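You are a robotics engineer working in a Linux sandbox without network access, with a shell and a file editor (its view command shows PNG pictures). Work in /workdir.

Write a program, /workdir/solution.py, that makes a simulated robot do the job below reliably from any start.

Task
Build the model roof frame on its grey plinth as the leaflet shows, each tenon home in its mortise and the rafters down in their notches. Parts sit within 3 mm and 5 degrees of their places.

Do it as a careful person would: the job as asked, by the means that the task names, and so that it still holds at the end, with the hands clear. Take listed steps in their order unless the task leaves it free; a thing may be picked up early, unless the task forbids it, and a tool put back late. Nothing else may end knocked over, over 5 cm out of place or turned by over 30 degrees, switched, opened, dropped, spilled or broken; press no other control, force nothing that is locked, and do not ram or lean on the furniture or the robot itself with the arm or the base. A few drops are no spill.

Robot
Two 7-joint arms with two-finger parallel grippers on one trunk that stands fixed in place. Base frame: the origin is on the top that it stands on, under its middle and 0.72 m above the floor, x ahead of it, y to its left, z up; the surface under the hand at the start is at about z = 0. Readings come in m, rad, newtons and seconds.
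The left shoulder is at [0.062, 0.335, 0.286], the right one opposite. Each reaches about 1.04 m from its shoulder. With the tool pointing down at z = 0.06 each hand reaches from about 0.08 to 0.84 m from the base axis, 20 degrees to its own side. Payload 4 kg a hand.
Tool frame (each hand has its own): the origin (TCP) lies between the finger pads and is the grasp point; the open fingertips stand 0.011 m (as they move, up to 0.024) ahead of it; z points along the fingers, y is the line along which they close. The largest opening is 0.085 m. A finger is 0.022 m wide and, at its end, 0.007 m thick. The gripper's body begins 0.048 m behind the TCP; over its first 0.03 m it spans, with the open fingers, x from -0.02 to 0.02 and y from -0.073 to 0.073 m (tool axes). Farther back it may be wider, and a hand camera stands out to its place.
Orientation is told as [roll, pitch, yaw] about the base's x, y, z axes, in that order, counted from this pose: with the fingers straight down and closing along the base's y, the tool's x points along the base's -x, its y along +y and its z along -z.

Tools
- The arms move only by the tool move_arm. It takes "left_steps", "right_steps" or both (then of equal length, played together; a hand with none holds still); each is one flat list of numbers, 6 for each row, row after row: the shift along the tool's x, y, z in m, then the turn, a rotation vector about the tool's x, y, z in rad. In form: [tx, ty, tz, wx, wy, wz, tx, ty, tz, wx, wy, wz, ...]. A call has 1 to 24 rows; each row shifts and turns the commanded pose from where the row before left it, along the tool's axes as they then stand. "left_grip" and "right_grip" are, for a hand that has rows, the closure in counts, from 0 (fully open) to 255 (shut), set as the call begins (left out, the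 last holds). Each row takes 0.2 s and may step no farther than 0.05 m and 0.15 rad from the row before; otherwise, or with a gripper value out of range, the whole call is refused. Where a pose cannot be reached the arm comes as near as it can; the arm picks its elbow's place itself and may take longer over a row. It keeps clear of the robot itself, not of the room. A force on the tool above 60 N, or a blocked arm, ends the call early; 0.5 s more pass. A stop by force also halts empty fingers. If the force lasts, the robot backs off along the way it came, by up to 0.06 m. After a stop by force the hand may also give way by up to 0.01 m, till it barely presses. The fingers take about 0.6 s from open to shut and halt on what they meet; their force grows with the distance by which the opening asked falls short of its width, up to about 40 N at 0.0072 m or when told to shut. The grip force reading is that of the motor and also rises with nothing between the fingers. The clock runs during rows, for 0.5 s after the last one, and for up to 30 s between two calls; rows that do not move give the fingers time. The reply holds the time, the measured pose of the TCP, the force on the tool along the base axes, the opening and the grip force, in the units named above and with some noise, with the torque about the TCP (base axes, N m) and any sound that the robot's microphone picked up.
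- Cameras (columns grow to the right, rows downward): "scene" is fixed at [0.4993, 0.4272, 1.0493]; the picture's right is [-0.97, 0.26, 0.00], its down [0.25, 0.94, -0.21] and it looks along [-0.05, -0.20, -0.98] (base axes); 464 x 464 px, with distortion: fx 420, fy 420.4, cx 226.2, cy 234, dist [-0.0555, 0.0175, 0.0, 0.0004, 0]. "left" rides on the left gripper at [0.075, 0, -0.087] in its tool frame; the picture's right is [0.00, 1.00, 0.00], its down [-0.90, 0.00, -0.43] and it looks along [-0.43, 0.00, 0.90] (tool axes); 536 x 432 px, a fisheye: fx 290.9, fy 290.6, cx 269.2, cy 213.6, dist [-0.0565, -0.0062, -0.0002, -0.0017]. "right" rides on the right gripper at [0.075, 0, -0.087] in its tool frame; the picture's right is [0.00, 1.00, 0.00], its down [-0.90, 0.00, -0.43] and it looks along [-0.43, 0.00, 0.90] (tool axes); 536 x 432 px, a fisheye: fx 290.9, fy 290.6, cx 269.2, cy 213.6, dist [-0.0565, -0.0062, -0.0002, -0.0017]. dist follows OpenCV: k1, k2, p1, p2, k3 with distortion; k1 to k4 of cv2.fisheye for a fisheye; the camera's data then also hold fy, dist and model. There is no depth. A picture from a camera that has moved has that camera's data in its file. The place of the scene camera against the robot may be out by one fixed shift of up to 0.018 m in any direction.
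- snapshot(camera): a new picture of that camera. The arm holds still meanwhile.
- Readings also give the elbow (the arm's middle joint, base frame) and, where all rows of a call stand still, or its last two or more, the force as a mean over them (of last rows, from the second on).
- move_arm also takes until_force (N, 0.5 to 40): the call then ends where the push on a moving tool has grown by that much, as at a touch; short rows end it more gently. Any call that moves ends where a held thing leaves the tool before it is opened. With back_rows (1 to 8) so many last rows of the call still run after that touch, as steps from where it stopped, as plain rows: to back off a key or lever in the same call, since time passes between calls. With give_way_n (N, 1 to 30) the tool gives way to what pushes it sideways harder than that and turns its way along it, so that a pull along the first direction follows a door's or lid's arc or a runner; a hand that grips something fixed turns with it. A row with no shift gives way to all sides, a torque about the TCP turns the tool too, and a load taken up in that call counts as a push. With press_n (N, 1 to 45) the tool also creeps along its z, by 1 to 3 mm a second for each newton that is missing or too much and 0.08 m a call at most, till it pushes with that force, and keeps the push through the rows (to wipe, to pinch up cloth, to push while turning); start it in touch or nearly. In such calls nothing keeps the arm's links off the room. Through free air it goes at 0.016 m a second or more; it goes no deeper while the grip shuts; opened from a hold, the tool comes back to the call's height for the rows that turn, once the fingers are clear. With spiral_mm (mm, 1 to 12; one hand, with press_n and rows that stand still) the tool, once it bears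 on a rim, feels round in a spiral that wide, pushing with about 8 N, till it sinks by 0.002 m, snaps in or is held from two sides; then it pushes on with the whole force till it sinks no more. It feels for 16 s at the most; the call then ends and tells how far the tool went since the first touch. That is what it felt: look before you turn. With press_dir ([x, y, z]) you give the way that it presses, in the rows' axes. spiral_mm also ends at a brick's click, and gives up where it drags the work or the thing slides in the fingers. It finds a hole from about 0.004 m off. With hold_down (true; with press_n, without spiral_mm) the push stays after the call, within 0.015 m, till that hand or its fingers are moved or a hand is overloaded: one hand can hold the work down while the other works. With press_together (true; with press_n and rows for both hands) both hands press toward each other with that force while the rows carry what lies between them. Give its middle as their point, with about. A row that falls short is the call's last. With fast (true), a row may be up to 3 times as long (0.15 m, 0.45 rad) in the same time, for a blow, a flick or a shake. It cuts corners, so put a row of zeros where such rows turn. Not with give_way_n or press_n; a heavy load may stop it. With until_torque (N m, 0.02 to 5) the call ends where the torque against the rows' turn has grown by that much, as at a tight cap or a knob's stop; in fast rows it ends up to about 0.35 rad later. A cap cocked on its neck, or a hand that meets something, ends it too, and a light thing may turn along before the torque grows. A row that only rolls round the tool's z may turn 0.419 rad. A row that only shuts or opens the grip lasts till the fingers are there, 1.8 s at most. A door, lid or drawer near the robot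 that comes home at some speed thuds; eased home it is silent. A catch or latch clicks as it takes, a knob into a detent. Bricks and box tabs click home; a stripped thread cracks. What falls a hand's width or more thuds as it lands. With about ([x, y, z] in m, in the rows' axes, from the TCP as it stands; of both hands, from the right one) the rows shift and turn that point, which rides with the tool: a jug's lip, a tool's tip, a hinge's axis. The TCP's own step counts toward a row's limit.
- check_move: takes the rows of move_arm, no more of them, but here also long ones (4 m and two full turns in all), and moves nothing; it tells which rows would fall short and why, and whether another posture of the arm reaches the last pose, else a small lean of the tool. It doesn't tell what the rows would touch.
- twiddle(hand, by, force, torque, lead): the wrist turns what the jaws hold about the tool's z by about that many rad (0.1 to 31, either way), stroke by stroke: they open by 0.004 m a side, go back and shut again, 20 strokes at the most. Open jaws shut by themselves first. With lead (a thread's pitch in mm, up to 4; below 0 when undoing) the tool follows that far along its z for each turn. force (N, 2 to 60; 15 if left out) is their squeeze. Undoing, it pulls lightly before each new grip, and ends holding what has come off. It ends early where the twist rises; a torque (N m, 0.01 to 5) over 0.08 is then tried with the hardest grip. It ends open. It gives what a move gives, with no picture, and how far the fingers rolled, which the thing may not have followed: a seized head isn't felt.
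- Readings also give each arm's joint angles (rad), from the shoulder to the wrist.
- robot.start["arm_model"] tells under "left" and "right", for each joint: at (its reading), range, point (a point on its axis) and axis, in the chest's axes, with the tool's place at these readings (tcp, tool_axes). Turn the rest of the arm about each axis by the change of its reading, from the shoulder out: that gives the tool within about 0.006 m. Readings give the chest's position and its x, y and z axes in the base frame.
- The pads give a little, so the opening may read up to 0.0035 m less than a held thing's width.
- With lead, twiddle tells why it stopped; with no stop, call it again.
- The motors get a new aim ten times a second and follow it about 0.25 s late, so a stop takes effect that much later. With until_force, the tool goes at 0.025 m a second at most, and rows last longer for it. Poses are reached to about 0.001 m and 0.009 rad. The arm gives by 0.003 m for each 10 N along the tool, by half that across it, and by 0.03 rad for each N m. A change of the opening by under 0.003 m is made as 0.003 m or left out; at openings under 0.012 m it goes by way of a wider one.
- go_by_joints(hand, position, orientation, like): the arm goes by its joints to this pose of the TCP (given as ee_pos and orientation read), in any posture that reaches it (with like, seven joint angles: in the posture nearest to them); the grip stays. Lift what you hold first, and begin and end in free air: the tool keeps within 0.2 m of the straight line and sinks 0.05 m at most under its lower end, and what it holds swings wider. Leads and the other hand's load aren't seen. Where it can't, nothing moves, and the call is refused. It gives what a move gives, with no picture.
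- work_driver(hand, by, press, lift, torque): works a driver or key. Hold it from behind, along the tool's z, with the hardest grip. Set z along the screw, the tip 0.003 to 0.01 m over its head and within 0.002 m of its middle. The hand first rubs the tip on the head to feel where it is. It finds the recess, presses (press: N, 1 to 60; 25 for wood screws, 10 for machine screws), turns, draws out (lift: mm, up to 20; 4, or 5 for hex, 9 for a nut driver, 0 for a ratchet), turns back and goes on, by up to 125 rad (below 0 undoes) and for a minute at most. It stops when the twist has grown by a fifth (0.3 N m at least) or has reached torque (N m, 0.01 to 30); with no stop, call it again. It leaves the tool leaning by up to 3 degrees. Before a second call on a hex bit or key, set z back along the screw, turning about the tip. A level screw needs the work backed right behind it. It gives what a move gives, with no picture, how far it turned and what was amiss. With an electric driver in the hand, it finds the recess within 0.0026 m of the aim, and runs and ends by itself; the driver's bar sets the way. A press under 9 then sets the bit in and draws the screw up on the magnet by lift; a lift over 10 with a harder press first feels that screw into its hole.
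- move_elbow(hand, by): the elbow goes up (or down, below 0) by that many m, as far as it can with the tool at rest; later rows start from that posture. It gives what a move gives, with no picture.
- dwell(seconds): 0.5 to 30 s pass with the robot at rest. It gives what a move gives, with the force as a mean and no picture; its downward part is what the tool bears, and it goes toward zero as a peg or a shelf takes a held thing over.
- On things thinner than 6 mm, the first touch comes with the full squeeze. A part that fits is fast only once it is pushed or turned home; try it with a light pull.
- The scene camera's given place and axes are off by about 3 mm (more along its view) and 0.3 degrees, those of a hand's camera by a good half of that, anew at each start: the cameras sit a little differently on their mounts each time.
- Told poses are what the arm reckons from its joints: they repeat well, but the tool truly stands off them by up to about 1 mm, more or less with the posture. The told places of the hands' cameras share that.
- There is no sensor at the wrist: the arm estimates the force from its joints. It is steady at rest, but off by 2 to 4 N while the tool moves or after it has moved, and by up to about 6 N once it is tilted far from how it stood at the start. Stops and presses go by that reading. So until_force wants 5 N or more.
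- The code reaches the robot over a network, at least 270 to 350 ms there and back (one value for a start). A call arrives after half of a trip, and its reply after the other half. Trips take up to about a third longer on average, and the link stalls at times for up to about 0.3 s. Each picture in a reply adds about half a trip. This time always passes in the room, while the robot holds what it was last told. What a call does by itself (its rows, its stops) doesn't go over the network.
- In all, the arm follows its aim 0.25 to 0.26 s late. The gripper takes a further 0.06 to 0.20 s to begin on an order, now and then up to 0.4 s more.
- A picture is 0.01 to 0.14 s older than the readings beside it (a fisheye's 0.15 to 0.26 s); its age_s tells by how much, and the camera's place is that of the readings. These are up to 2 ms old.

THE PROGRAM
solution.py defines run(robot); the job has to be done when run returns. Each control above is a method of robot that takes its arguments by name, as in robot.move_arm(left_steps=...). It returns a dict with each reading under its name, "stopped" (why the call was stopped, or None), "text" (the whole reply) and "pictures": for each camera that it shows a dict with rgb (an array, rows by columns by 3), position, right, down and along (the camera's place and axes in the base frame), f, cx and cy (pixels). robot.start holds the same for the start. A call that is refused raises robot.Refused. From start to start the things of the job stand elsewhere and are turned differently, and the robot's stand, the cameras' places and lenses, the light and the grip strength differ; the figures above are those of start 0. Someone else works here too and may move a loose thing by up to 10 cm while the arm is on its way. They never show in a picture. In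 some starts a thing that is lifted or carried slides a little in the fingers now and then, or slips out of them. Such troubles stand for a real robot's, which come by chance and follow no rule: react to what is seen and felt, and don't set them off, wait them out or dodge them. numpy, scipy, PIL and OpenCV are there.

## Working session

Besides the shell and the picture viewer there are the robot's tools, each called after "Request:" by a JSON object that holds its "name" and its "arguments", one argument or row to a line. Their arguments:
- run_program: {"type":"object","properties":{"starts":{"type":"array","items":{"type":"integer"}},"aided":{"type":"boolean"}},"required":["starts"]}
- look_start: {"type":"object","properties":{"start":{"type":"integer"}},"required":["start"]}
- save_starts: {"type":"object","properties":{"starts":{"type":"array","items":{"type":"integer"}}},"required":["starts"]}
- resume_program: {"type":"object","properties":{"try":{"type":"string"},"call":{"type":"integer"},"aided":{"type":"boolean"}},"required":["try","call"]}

Start 0 reads:
clock: 0.0
left_ee_pos: [0.4097, 0.4752, 0.333]
left_orientation: [0.002, -0.002, -0.004]
left_force: [0.0, 0.0, 0.0]
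left_moment: [0.0, 0.0, 0.0]
left_width: 0.0851
left_grasp_force: 0.0
left_joint angles: [0.349, 0.209, 0.929, 1.614, -0.169, 1.4, -2.541]
left_elbow: [0.1501, 0.306, 0.696]
right_ee_pos: [0.3716, 0.0626, 0.2565]
right_orientation: [0.004, 0.0, -0.002]
right_force: [0.0, 0.0, 0.0]
right_moment: [0.0, 0.0, 0.0]
right_width: 0.0851
right_grasp_force: 0.1
right_joint angles: [0.904, 0.494, 0.01, 1.37, -0.007, 1.276, 2.25]
right_elbow: [0.1872, -0.1771, 0.6559]
chest position: [0.0002, -0.0001, 0.2858]
chest axes: [[1.0, -0.0004, 0.0], [0.0004, 1.0, 0.0], [0.0, 0.0, 1.0]]
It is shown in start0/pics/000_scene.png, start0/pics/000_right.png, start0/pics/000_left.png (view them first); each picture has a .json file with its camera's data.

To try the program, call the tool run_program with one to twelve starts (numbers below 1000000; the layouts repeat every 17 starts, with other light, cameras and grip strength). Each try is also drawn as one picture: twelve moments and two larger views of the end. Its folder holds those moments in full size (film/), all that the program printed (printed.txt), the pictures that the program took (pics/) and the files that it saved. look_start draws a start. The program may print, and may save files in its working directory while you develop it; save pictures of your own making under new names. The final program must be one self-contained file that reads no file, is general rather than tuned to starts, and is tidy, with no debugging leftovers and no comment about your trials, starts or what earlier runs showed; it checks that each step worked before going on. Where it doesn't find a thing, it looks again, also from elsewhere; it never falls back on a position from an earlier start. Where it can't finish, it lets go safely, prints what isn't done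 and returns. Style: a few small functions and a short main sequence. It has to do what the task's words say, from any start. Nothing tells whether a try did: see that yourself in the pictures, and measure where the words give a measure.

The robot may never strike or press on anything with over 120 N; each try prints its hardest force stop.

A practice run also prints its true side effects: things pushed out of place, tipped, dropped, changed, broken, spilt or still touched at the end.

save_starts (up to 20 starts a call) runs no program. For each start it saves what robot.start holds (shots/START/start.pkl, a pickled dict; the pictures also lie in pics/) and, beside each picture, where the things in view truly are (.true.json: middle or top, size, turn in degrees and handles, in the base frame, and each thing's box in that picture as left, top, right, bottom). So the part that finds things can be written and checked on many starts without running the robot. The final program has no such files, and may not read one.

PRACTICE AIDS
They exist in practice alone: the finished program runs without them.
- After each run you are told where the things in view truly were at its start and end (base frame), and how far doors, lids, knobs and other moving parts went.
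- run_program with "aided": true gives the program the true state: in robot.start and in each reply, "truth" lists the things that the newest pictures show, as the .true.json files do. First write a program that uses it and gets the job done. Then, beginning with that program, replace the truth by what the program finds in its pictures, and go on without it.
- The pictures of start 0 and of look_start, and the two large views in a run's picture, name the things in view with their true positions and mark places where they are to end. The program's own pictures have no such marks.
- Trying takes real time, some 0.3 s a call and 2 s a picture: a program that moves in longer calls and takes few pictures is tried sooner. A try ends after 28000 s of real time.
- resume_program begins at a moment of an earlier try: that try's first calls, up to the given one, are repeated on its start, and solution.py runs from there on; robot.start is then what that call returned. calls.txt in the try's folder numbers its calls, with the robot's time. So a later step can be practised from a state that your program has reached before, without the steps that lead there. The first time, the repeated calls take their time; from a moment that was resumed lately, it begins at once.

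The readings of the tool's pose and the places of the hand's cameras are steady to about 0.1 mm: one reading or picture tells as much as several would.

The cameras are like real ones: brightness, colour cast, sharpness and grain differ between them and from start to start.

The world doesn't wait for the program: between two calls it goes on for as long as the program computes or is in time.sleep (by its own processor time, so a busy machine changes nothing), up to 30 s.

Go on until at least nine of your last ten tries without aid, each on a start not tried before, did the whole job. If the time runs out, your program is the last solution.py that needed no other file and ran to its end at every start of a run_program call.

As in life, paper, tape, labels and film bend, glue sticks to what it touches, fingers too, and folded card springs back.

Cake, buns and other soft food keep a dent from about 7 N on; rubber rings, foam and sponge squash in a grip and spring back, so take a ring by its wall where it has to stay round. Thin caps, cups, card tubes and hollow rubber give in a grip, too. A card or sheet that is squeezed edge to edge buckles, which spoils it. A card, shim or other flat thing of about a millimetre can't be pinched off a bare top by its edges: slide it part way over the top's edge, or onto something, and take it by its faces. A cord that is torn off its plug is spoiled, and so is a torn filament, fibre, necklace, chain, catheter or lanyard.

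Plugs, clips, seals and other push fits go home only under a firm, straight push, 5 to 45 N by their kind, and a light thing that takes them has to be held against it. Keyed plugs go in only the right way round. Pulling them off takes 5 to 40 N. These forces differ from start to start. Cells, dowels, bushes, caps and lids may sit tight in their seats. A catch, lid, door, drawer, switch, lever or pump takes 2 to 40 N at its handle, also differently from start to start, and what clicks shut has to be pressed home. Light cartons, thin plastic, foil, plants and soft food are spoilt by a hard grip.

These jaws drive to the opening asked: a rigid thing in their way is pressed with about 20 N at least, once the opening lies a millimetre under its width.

```bash
cd /workdir; ls -laR . | head -60; cat start0/pics/*.json; nproc; free -g; python3 -V; pip list 2>/dev/null
```

```text
.:
total 16
drwxr-xr-x  4 agent agent 4096 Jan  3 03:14 .
drwxr-xr-x 22 root  root  4096 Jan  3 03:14 ..
drwxr-xr-x  2 agent agent 4096 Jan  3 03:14 pics
drwxr-xr-x  3 agent agent 4096 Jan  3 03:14 start0

./pics:
total 8
drwxr-xr-x 2 agent agent 4096 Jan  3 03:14 .
drwxr-xr-x 4 agent agent 4096 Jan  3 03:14 ..

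./start0:
total 12
drwxr-xr-x 3 agent agent 4096 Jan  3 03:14 .
drwxr-xr-x 4 agent agent 4096 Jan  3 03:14 ..
drwxr-xr-x 2 agent agent 4096 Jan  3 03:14 pics

./start0/pics:
total 1120
drwxr-xr-x 2 agent agent   4096 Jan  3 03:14 .
drwxr-xr-x 3 agent agent   4096 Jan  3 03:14 ..
-rw-r--r-- 1 agent agent    275 Jan  1  1970 000_left.json
-rw-r--r-- 1 agent agent 381572 Jan  1  1970 000_left.png
-rw-r--r-- 1 agent agent    272 Jan  1  1970 000_right.json
-rw-r--r-- 1 agent agent 358606 Jan  1  1970 000_right.png
-rw-r--r-- 1 agent agent    273 Jan  1  1970 000_scene.json
-rw-r--r-- 1 agent agent 379198 Jan  1  1970 000_scene.png
{"position": [0.3355, 0.4751, 0.4205], "right": [0.0045, 1.0, 0.0019], "down": [0.9017, -0.0048, 0.4323], "along": [0.4323, -0.0002, -0.9017], "f": 290.9, "cx": 269.2, "cy": 213.6, "fy": 290.6, "dist": [-0.0565, -0.0062, -0.0002, -0.0017], "model": "fisheye", "age_s": 0.202}{"position": [0.2969, 0.062, 0.344], "right": [0.0023, 1.0, 0.0027], "down": [0.9018, -0.0032, 0.4321], "along": [0.4321, 0.0014, -0.9018], "f": 290.9, "cx": 269.2, "cy": 213.6, "fy": 290.6, "dist": [-0.0565, -0.0062, -0.0002, -0.0017], "model": "fisheye", "age_s": 0.222}{"position": [0.4993, 0.4272, 1.0493], "right": [-0.9665, 0.2566, 0.0], "down": [0.2509, 0.9449, -0.2101], "along": [-0.0539, -0.2031, -0.9777], "f": 420.0, "cx": 226.2, "cy": 234.0, "fy": 420.4, "dist": [-0.0555, 0.0175, 0.0, 0.0004, 0], "model": "radial", "age_s": 0.062}2
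               total        used        free      shared  buff/cache   available
Mem:               3           0           3           0           0           3
Swap:              0           0           0
Python 3.13.15
```

View /workdir/start0/pics/000_scene.png

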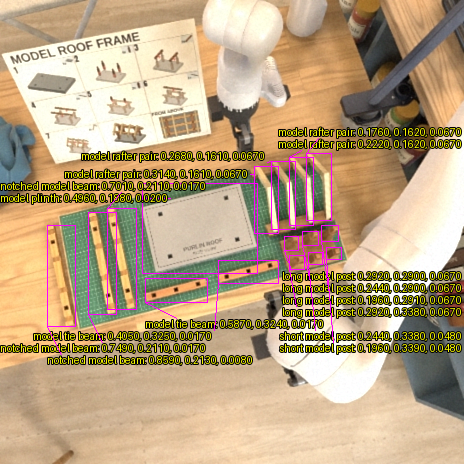

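View /workdir/start0/pics/000_right.png

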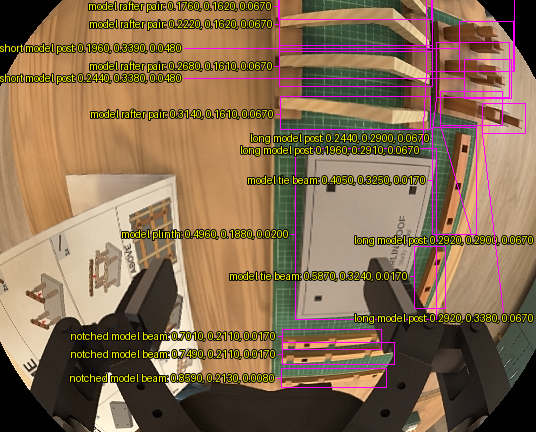

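View /workdir/start0/pics/000_left.png

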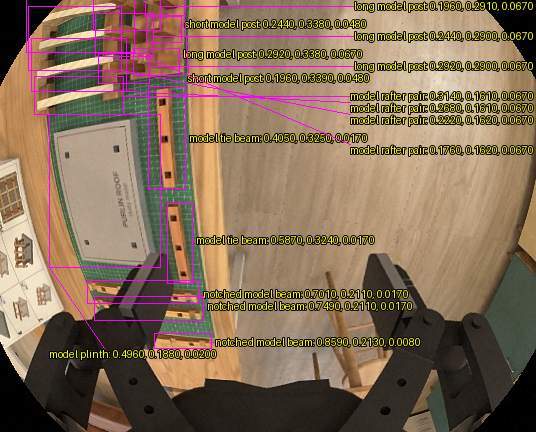

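Request:
{"name": "save_starts", "arguments": {
  "starts": [0,1,2,3,4,5,6,7,8,9,10,11,12,13,14,15,16]
}}

```text
shots/0: start.pkl, pics/000_scene.true.json, pics/000_right.true.json, pics/000_left.true.json
shots/1: start.pkl, pics/000_scene.true.json, pics/000_right.true.json, pics/000_left.true.json
shots/2: start.pkl, pics/000_scene.true.json, pics/000_right.true.json, pics/000_left.true.json
shots/3: start.pkl, pics/000_scene.true.json, pics/000_right.true.json, pics/000_left.true.json
shots/4: start.pkl, pics/000_scene.true.json, pics/000_right.true.json, pics/000_left.true.json
shots/5: start.pkl, pics/000_scene.true.json, pics/000_right.true.json, pics/000_left.true.json
shots/6: start.pkl, pics/000_scene.true.json, pics/000_right.true.json, pics/000_left.true.json
shots/7: start.pkl, pics/000_scene.true.json, pics/000_right.true.json, pics/000_left.true.json
shots/8: start.pkl, pics/000_scene.true.json, pics/000_right.true.json, pics/000_left.true.json
shots/9: start.pkl, pics/000_scene.true.json, pics/000_right.true.json, pics/000_left.true.json
shots/10: start.pkl, pics/000_scene.true.json, pics/000_right.true.json, pics/000_left.true.json
shots/11: start.pkl, pics/000_scene.true.json, pics/000_right.true.json, pics/000_left.true.json
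shots/12: start.pkl, pics/000_scene.true.json, pics/000_right.true.json, pics/000_left.true.json
shots/13: start.pkl, pics/000_scene.true.json, pics/000_right.true.json, pics/000_left.true.json
shots/14: start.pkl, pics/000_scene.true.json, pics/000_right.true.json, pics/000_left.true.json
shots/15: start.pkl, pics/000_scene.true.json, pics/000_right.true.json, pics/000_left.true.json
shots/16: start.pkl, pics/000_scene.true.json, pics/000_right.true.json, pics/000_left.true.json
```

Request:
{"name": "look_start", "arguments": {
  "start": 1
}}

```text
clock: 0.0
left_ee_pos: [0.4186, 0.6048, 0.3179]
left_orientation: [0.002, 0.0, -0.002]
left_force: [0.0, 0.0, 0.0]
left_moment: [0.0, 0.0, 0.0]
left_width: 0.0851
left_grasp_force: 0.1
left_joint angles: [-0.457, 0.346, 0.291, 1.408, -0.098, 1.4, -2.391]
left_elbow: [0.1871, 0.399, 0.6812]
right_ee_pos: [0.4519, 0.0853, 0.2865]
right_orientation: [0.002, 0.0, 0.0]
right_force: [0.0, 0.0, 0.0]
right_moment: [0.0, 0.0, 0.0]
right_width: 0.0851
right_grasp_force: 0.1
right_joint angles: [0.812, 0.658, -0.002, 0.986, 0.0, 1.497, 2.33]
right_elbow: [0.241, -0.1469, 0.619]
chest position: [0.0001, -0.0, 0.2858]
chest axes: [[1.0, 0.0, 0.0], [0.0, 1.0, 0.0], [0.0, 0.0, 1.0]]
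pictures: runs/002_start1/pics/000_scene.png, runs/002_start1/pics/000_right.png, runs/002_start1/pics/000_left.png
```

```bash
cd /workdir; ls -R shots/0 runs; python3 -c "
import json,pickle
print(json.dumps(json.load(open('shots/0/pics/000_scene.true.json')),indent=0).replace('\n',' '))
d=pickle.load(open('shots/0/start.pkl','rb'))
for k,v in d.items():
    if k=='pictures':
        for c,p in v.items(): print(c,{a:(b.shape if a=='rgb' else b) for a,b in p.items()})
    else: print(k,repr(v))
import cv2,scipy,numpy;print(cv2.__version__,scipy.__version__,numpy.__version__)
"; python3 -c "import matplotlib" ; python3 -c "import numba"; which gcc g++ cc
```

```text
runs:
002_start1

runs/002_start1:
pics

runs/002_start1/pics:
000_left.json
000_left.png
000_right.json
000_right.png
000_scene.json
000_scene.png

shots/0:
pics
start.pkl

shots/0/pics:
000_left.json
000_left.png
000_left.true.json
000_right.json
000_right.png
000_right.true.json
000_scene.json
000_scene.png
000_scene.true.json
{ "time_s": 0.0, "things": [ { "name": "model plinth", "centre": [ 0.496, 0.188, 0.02 ], "size": [ 0.256, 0.168, 0.022 ], "yaw": 180.0, "tilt": 0, "foot_top_z": [ 0.009, 0.031 ], "box": [ 142, 183, 257, 273 ] }, { "name": "long model post", "centre": [ 0.292, 0.29, 0.067 ], "size": [ 0.018, 0.018, 0.111 ], "yaw": 180.0, "tilt": 0, "foot_top_z": [ 0.011, 0.122 ], "box": [ 284, 236, 298, 250 ] }, { "name": "long model post", "centre": [ 0.244, 0.29, 0.067 ], "size": [ 0.018, 0.018, 0.111 ], "yaw": 180.0, "tilt": 0, "foot_top_z": [ 0.011, 0.122 ], "box": [ 302, 231, 318, 245 ] }, { "name": "long model post", "centre": [ 0.196, 0.291, 0.067 ], "size": [ 0.018, 0.018, 0.111 ], "yaw": 180.0, "tilt": 0, "foot_top_z": [ 0.011, 0.122 ], "box": [ 321, 225, 338, 241 ] }, { "name": "long model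 post", "centre": [ 0.292, 0.338, 0.067 ], "size": [ 0.018, 0.018, 0.111 ], "yaw": 180.0, "tilt": 0, "foot_top_z": [ 0.011, 0.122 ], "box": [ 289, 255, 304, 269 ] }, { "name": "model tie beam", "centre": [ 0.587, 0.324, 0.017 ], "size": [ 0.018, 0.15, 0.016 ], "yaw": -90.0, "tilt": 0, "foot_top_z": [ 0.009, 0.025 ], "box": [ 145, 278, 207, 302 ] }, { "name": "short model post", "centre": [ 0.244, 0.338, 0.048 ], "size": [ 0.018, 0.018, 0.076 ], "yaw": 180.0, "tilt": 0, "foot_top_z": [ 0.01, 0.086 ], "box": [ 308, 252, 322, 264 ] }, { "name": "model tie beam", "centre": [ 0.405, 0.325, 0.017 ], "size": [ 0.018, 0.15, 0.016 ], "yaw": -90.0, "tilt": 0, "foot_top_z": [ 0.009, 0.025 ], "box": [ 218, 260, 278, 283 ] }, { "name": "short model post", "centre": [ 0.196, 0.339, 0.048 ], "size": [ 0.018, 0.018, 0.076 ], "yaw": 180.0, "tilt": 0, "foot_top_z": [ 0.01, 0.086 ], "box": [ 326, 247, 341, 259 ] }, { "name": "notched model beam", "centre": [ 0.701, 0.211, 0.017 ], "size": [ 0.256, 0.018, 0.016 ], "yaw": -90.0, "tilt": 0, "foot_top_z": [ 0.009, 0.025 ], "box": [ 107, 208, 136, 309 ] }, { "name": "notched model beam", "centre": [ 0.749, 0.211, 0.017 ], "size": [ 0.256, 0.018, 0.016 ], "yaw": -90.0, "tilt": 0, "foot_top_z": [ 0.009, 0.025 ], "box": [ 88, 212, 116, 314 ] }, { "name": "notched model beam", "centre": [ 0.859, 0.213, 0.008 ], "size": [ 0.256, 0.018, 0.016 ], "yaw": 91.0, "tilt": 0, "foot_top_z": [ 0.0, 0.016 ], "box": [ 47, 225, 75, 326 ] }, { "name": "model rafter pair", "centre": [ 0.314, 0.161, 0.067 ], "size": [ 0.012, 0.176, 0.112 ], "yaw": 180.0, "tilt": 0, "foot_top_z": [ 0.011, 0.123 ], "box": [ 254, 166, 278, 233 ] }, { "name": "model rafter pair", "centre": [ 0.268, 0.161, 0.067 ], "size": [ 0.012, 0.176, 0.112 ], "yaw": 180.0, "tilt": 0, "foot_top_z":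 [ 0.011, 0.123 ], "box": [ 271, 161, 295, 229 ] }, { "name": "model rafter pair", "centre": [ 0.222, 0.162, 0.067 ], "size": [ 0.012, 0.176, 0.112 ], "yaw": 180.0, "tilt": 0, "foot_top_z": [ 0.011, 0.123 ], "box": [ 289, 157, 313, 225 ] }, { "name": "model rafter pair", "centre": [ 0.176, 0.162, 0.067 ], "size": [ 0.012, 0.176, 0.112 ], "yaw": 180.0, "tilt": 0, "foot_top_z": [ 0.011, 0.123 ], "box": [ 306, 153, 331, 220 ] } ] }
stopped None
text 'clock: 0.0\nleft_ee_pos: [0.4097, 0.4752, 0.333]\nleft_orientation: [0.002, -0.002, -0.004]\nleft_force: [0.0, 0.0, 0.0]\nleft_moment: [0.0, 0.0, 0.0]\nleft_width: 0.0851\nleft_grasp_force: 0.0\nleft_joint angles: [0.349, 0.209, 0.929, 1.614, -0.169, 1.4, -2.541]\nleft_elbow: [0.1501, 0.306, 0.696]\nright_ee_pos: [0.3716, 0.0626, 0.2565]\nright_orientation: [0.004, 0.0, -0.002]\nright_force: [0.0, 0.0, 0.0]\nright_moment: [0.0, 0.0, 0.0]\nright_width: 0.0851\nright_grasp_force: 0.1\nright_joint angles: [0.904, 0.494, 0.01, 1.37, -0.007, 1.276, 2.25]\nright_elbow: [0.1872, -0.1771, 0.6559]\nchest position: [0.0002, -0.0001, 0.2858]\nchest axes: [[1.0, -0.0004, 0.0], [0.0004, 1.0, 0.0], [0.0, 0.0, 1.0]]'
clock 0.0
left_ee_pos [0.4097, 0.4752, 0.333]
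left_orientation [0.002, -0.002, -0.004]
left_force [0.0, 0.0, 0.0]
left_moment [0.0, 0.0, 0.0]
left_width 0.0851
left_grasp_force 0.0
left_joint angles [0.349, 0.209, 0.929, 1.614, -0.169, 1.4, -2.541]
left_elbow [0.1501, 0.306, 0.696]
right_ee_pos [0.3716, 0.0626, 0.2565]
right_orientation [0.004, 0.0, -0.002]
right_force [0.0, 0.0, 0.0]
right_moment [0.0, 0.0, 0.0]
right_width 0.0851
right_grasp_force 0.1
right_joint angles [0.904, 0.494, 0.01, 1.37, -0.007, 1.276, 2.25]
right_elbow [0.1872, -0.1771, 0.6559]
chest position [0.0002, -0.0001, 0.2858]
chest axes [[1.0, -0.0004, 0.0], [0.0004, 1.0, 0.0], [0.0, 0.0, 1.0]]
scene {'position': array([0.4993, 0.4272, 1.0493]), 'right': array([-0.9665,  0.2566,  0.    ]), 'down': array([ 0.2509,  0.9449, -0.2101]), 'along': array([-0.0539, -0.2031, -0.9777]), 'f': 420.0, 'cx': 226.2, 'cy': 234.0, 'fy': 420.4, 'dist': array([-0.0555,  0.0175,  0.    ,  0.0004,  0.    ]), 'model': 'radial', 'age_s': 0.062, 'rgb': (464, 464, 3)}
right {'position': array([0.2969, 0.062 , 0.344 ]), 'right': array([0.0023, 1.    , 0.0027]), 'down': array([ 0.9018, -0.0032,  0.4321]), 'along': array([ 0.4321,  0.0014, -0.9018]), 'f': 290.9, 'cx': 269.2, 'cy': 213.6, 'fy': 290.6, 'dist': array([-0.0565, -0.0062, -0.0002, -0.0017]), 'model': 'fisheye', 'age_s': 0.222, 'rgb': (432, 536, 3)}
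left {'position': array([0.3355, 0.4751, 0.4205]), 'right': array([0.0045, 1.    , 0.0019]), 'down': array([ 0.9017, -0.0048,  0.4323]), 'along': array([ 4.323e-01, -2.000e-04, -9.017e-01]), 'f': 290.9, 'cx': 269.2, 'cy': 213.6, 'fy': 290.6, 'dist': array([-0.0565, -0.0062, -0.0002, -0.0017]), 'model': 'fisheye', 'age_s': 0.202, 'rgb': (432, 536, 3)}
arm_model {'left': {'at': [0.34837, 0.20944, 0.92817, 1.61478, -0.16842, 1.40028, -2.54068], 'range': [[-3.05433, 3.05433], [-2.19911, 2.19911], [-3.05433, 3.05433], [0.03491, 2.53073], [-3.05433, 3.05433], [-2.04204, 2.04204], [-3.05433, 3.05433]], 'point': [[0.06, 0.33, -0.1283], [0.0618, 0.3351, 0.0], [0.1051, 0.3261, 0.2058], [0.1496, 0.3059, 0.4105], [0.3229, 0.4162, 0.3745], [0.4093, 0.4749, 0.3568], [0.4096, 0.4751, 0.1893]], 'axis': [[0.0, 0.0, -1.0], [0.3414, 0.9399, 0.0], [0.1954, -0.071, 0.9781], [-0.5314, 0.8306, 0.1665], [0.8149, 0.5549, -0.1676], [-0.5627, 0.8267, 0.0012], [0.0012, 0.0023, -1.0]], 'slides': [False, False, False, False, False, False, False], 'tcp': [0.4097, 0.4754, 0.0473], 'tool_axes': [[-1.0, 0.0033, -0.0011], [0.0033, 1.0, 0.0023], [0.0012, 0.0023, -1.0]]}, 'right': {'at': [0.90338, 0.49306, 0.01082, 1.36991, -0.00698, 1.27584, 2.24903], 'range': [[-3.05433, 3.05433], [-2.19911, 2.19911], [-3.05433, 3.05433], [0.03491, 2.53073], [-3.05433, 3.05433], [-2.04204, 2.04204], [-3.05433, 3.05433]], 'point': [[0.06, -0.33, -0.1283], [0.0642, -0.3333, 0.0], [0.1309, -0.2591, 0.1854], [0.1875, -0.1769, 0.3706], [0.3079, -0.0175, 0.3106], [0.3714, 0.0616, 0.2801], [0.3714, 0.0622, 0.1126]], 'axis': [[0.0, 0.0, 1.0], [-0.7854, 0.619, 0.0], [-0.293, -0.3717, -0.8809], [-0.7794, 0.6265, -0.0052], [-0.6011, -0.7454, 0.288], [-0.7781, 0.6281, 0.0015], [-0.0007, -0.0032, 1.0]], 'slides': [False, False, False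, False, False, False, False], 'tcp': [0.3715, 0.0627, -0.0294], 'tool_axes': [[-1.0, 0.0009, -0.0007], [0.0009, 1.0, 0.0032], [0.0007, 0.0032, -1.0]]}}
4.12.0 1.16.1 2.3.5Traceback (most recent call last):
  File "<string>", line 1, in <module>
    import matplotlib
ModuleNotFoundError: No module named 'matplotlib'
Traceback (most recent call last):
  File "<string>", line 1, in <module>
    import numba
ModuleNotFoundError: No module named 'numba'
which: no gcc in (/usr/local/sbin:/usr/local/bin:/usr/sbin:/usr/bin:/sbin:/bin)
which: no g++ in (/usr/local/sbin:/usr/local/bin:/usr/sbin:/usr/bin:/sbin:/bin)
which: no cc in (/usr/local/sbin:/usr/local/bin:/usr/sbin:/usr/bin:/sbin:/bin)
```

```bash
cd /workdir; mkdir -p v; python3 -c "
import cv2,numpy as np
ims=[cv2.imread(f'shots/{i}/pics/000_scene.png') for i in range(17)]
print([i.shape for i in ims])
print([cv2.imread(f'shots/{i}/pics/000_left.png').shape for i in range(17)])
ims=[cv2.resize(i,(464,464)) for i in ims]
cv2.imwrite('v/a.png',np.vstack([np.hstack(ims[r*3:r*3+3]) for r in range(3)]))
ims.append(ims[0]*0)
cv2.imwrite('v/b.png',np.vstack([np.hstack(ims[9+r*3:9+r*3+3]) for r in range(3)]))
cv2.imwrite('v/c.png',cv2.resize(ims[0][10:170,0:220],None,fx=6,fy=6,interpolation=cv2.INTER_CUBIC))
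"
```

```text
[(464, 464, 3), (464, 464, 3), (464, 464, 3), (464, 464, 3), (464, 464, 3), (464, 464, 3), (464, 464, 3), (464, 464, 3), (464, 464, 3), (464, 464, 3), (464, 464, 3), (464, 464, 3), (464, 464, 3), (464, 464, 3), (464, 464, 3), (464, 464, 3), (464, 464, 3)]
[(432, 536, 3), (432, 536, 3), (432, 536, 3), (432, 536, 3), (432, 536, 3), (432, 536, 3), (432, 536, 3), (432, 536, 3), (432, 536, 3), (432, 536, 3), (432, 536, 3), (432, 536, 3), (432, 536, 3), (432, 536, 3), (432, 536, 3), (432, 536, 3), (432, 536, 3)]
```

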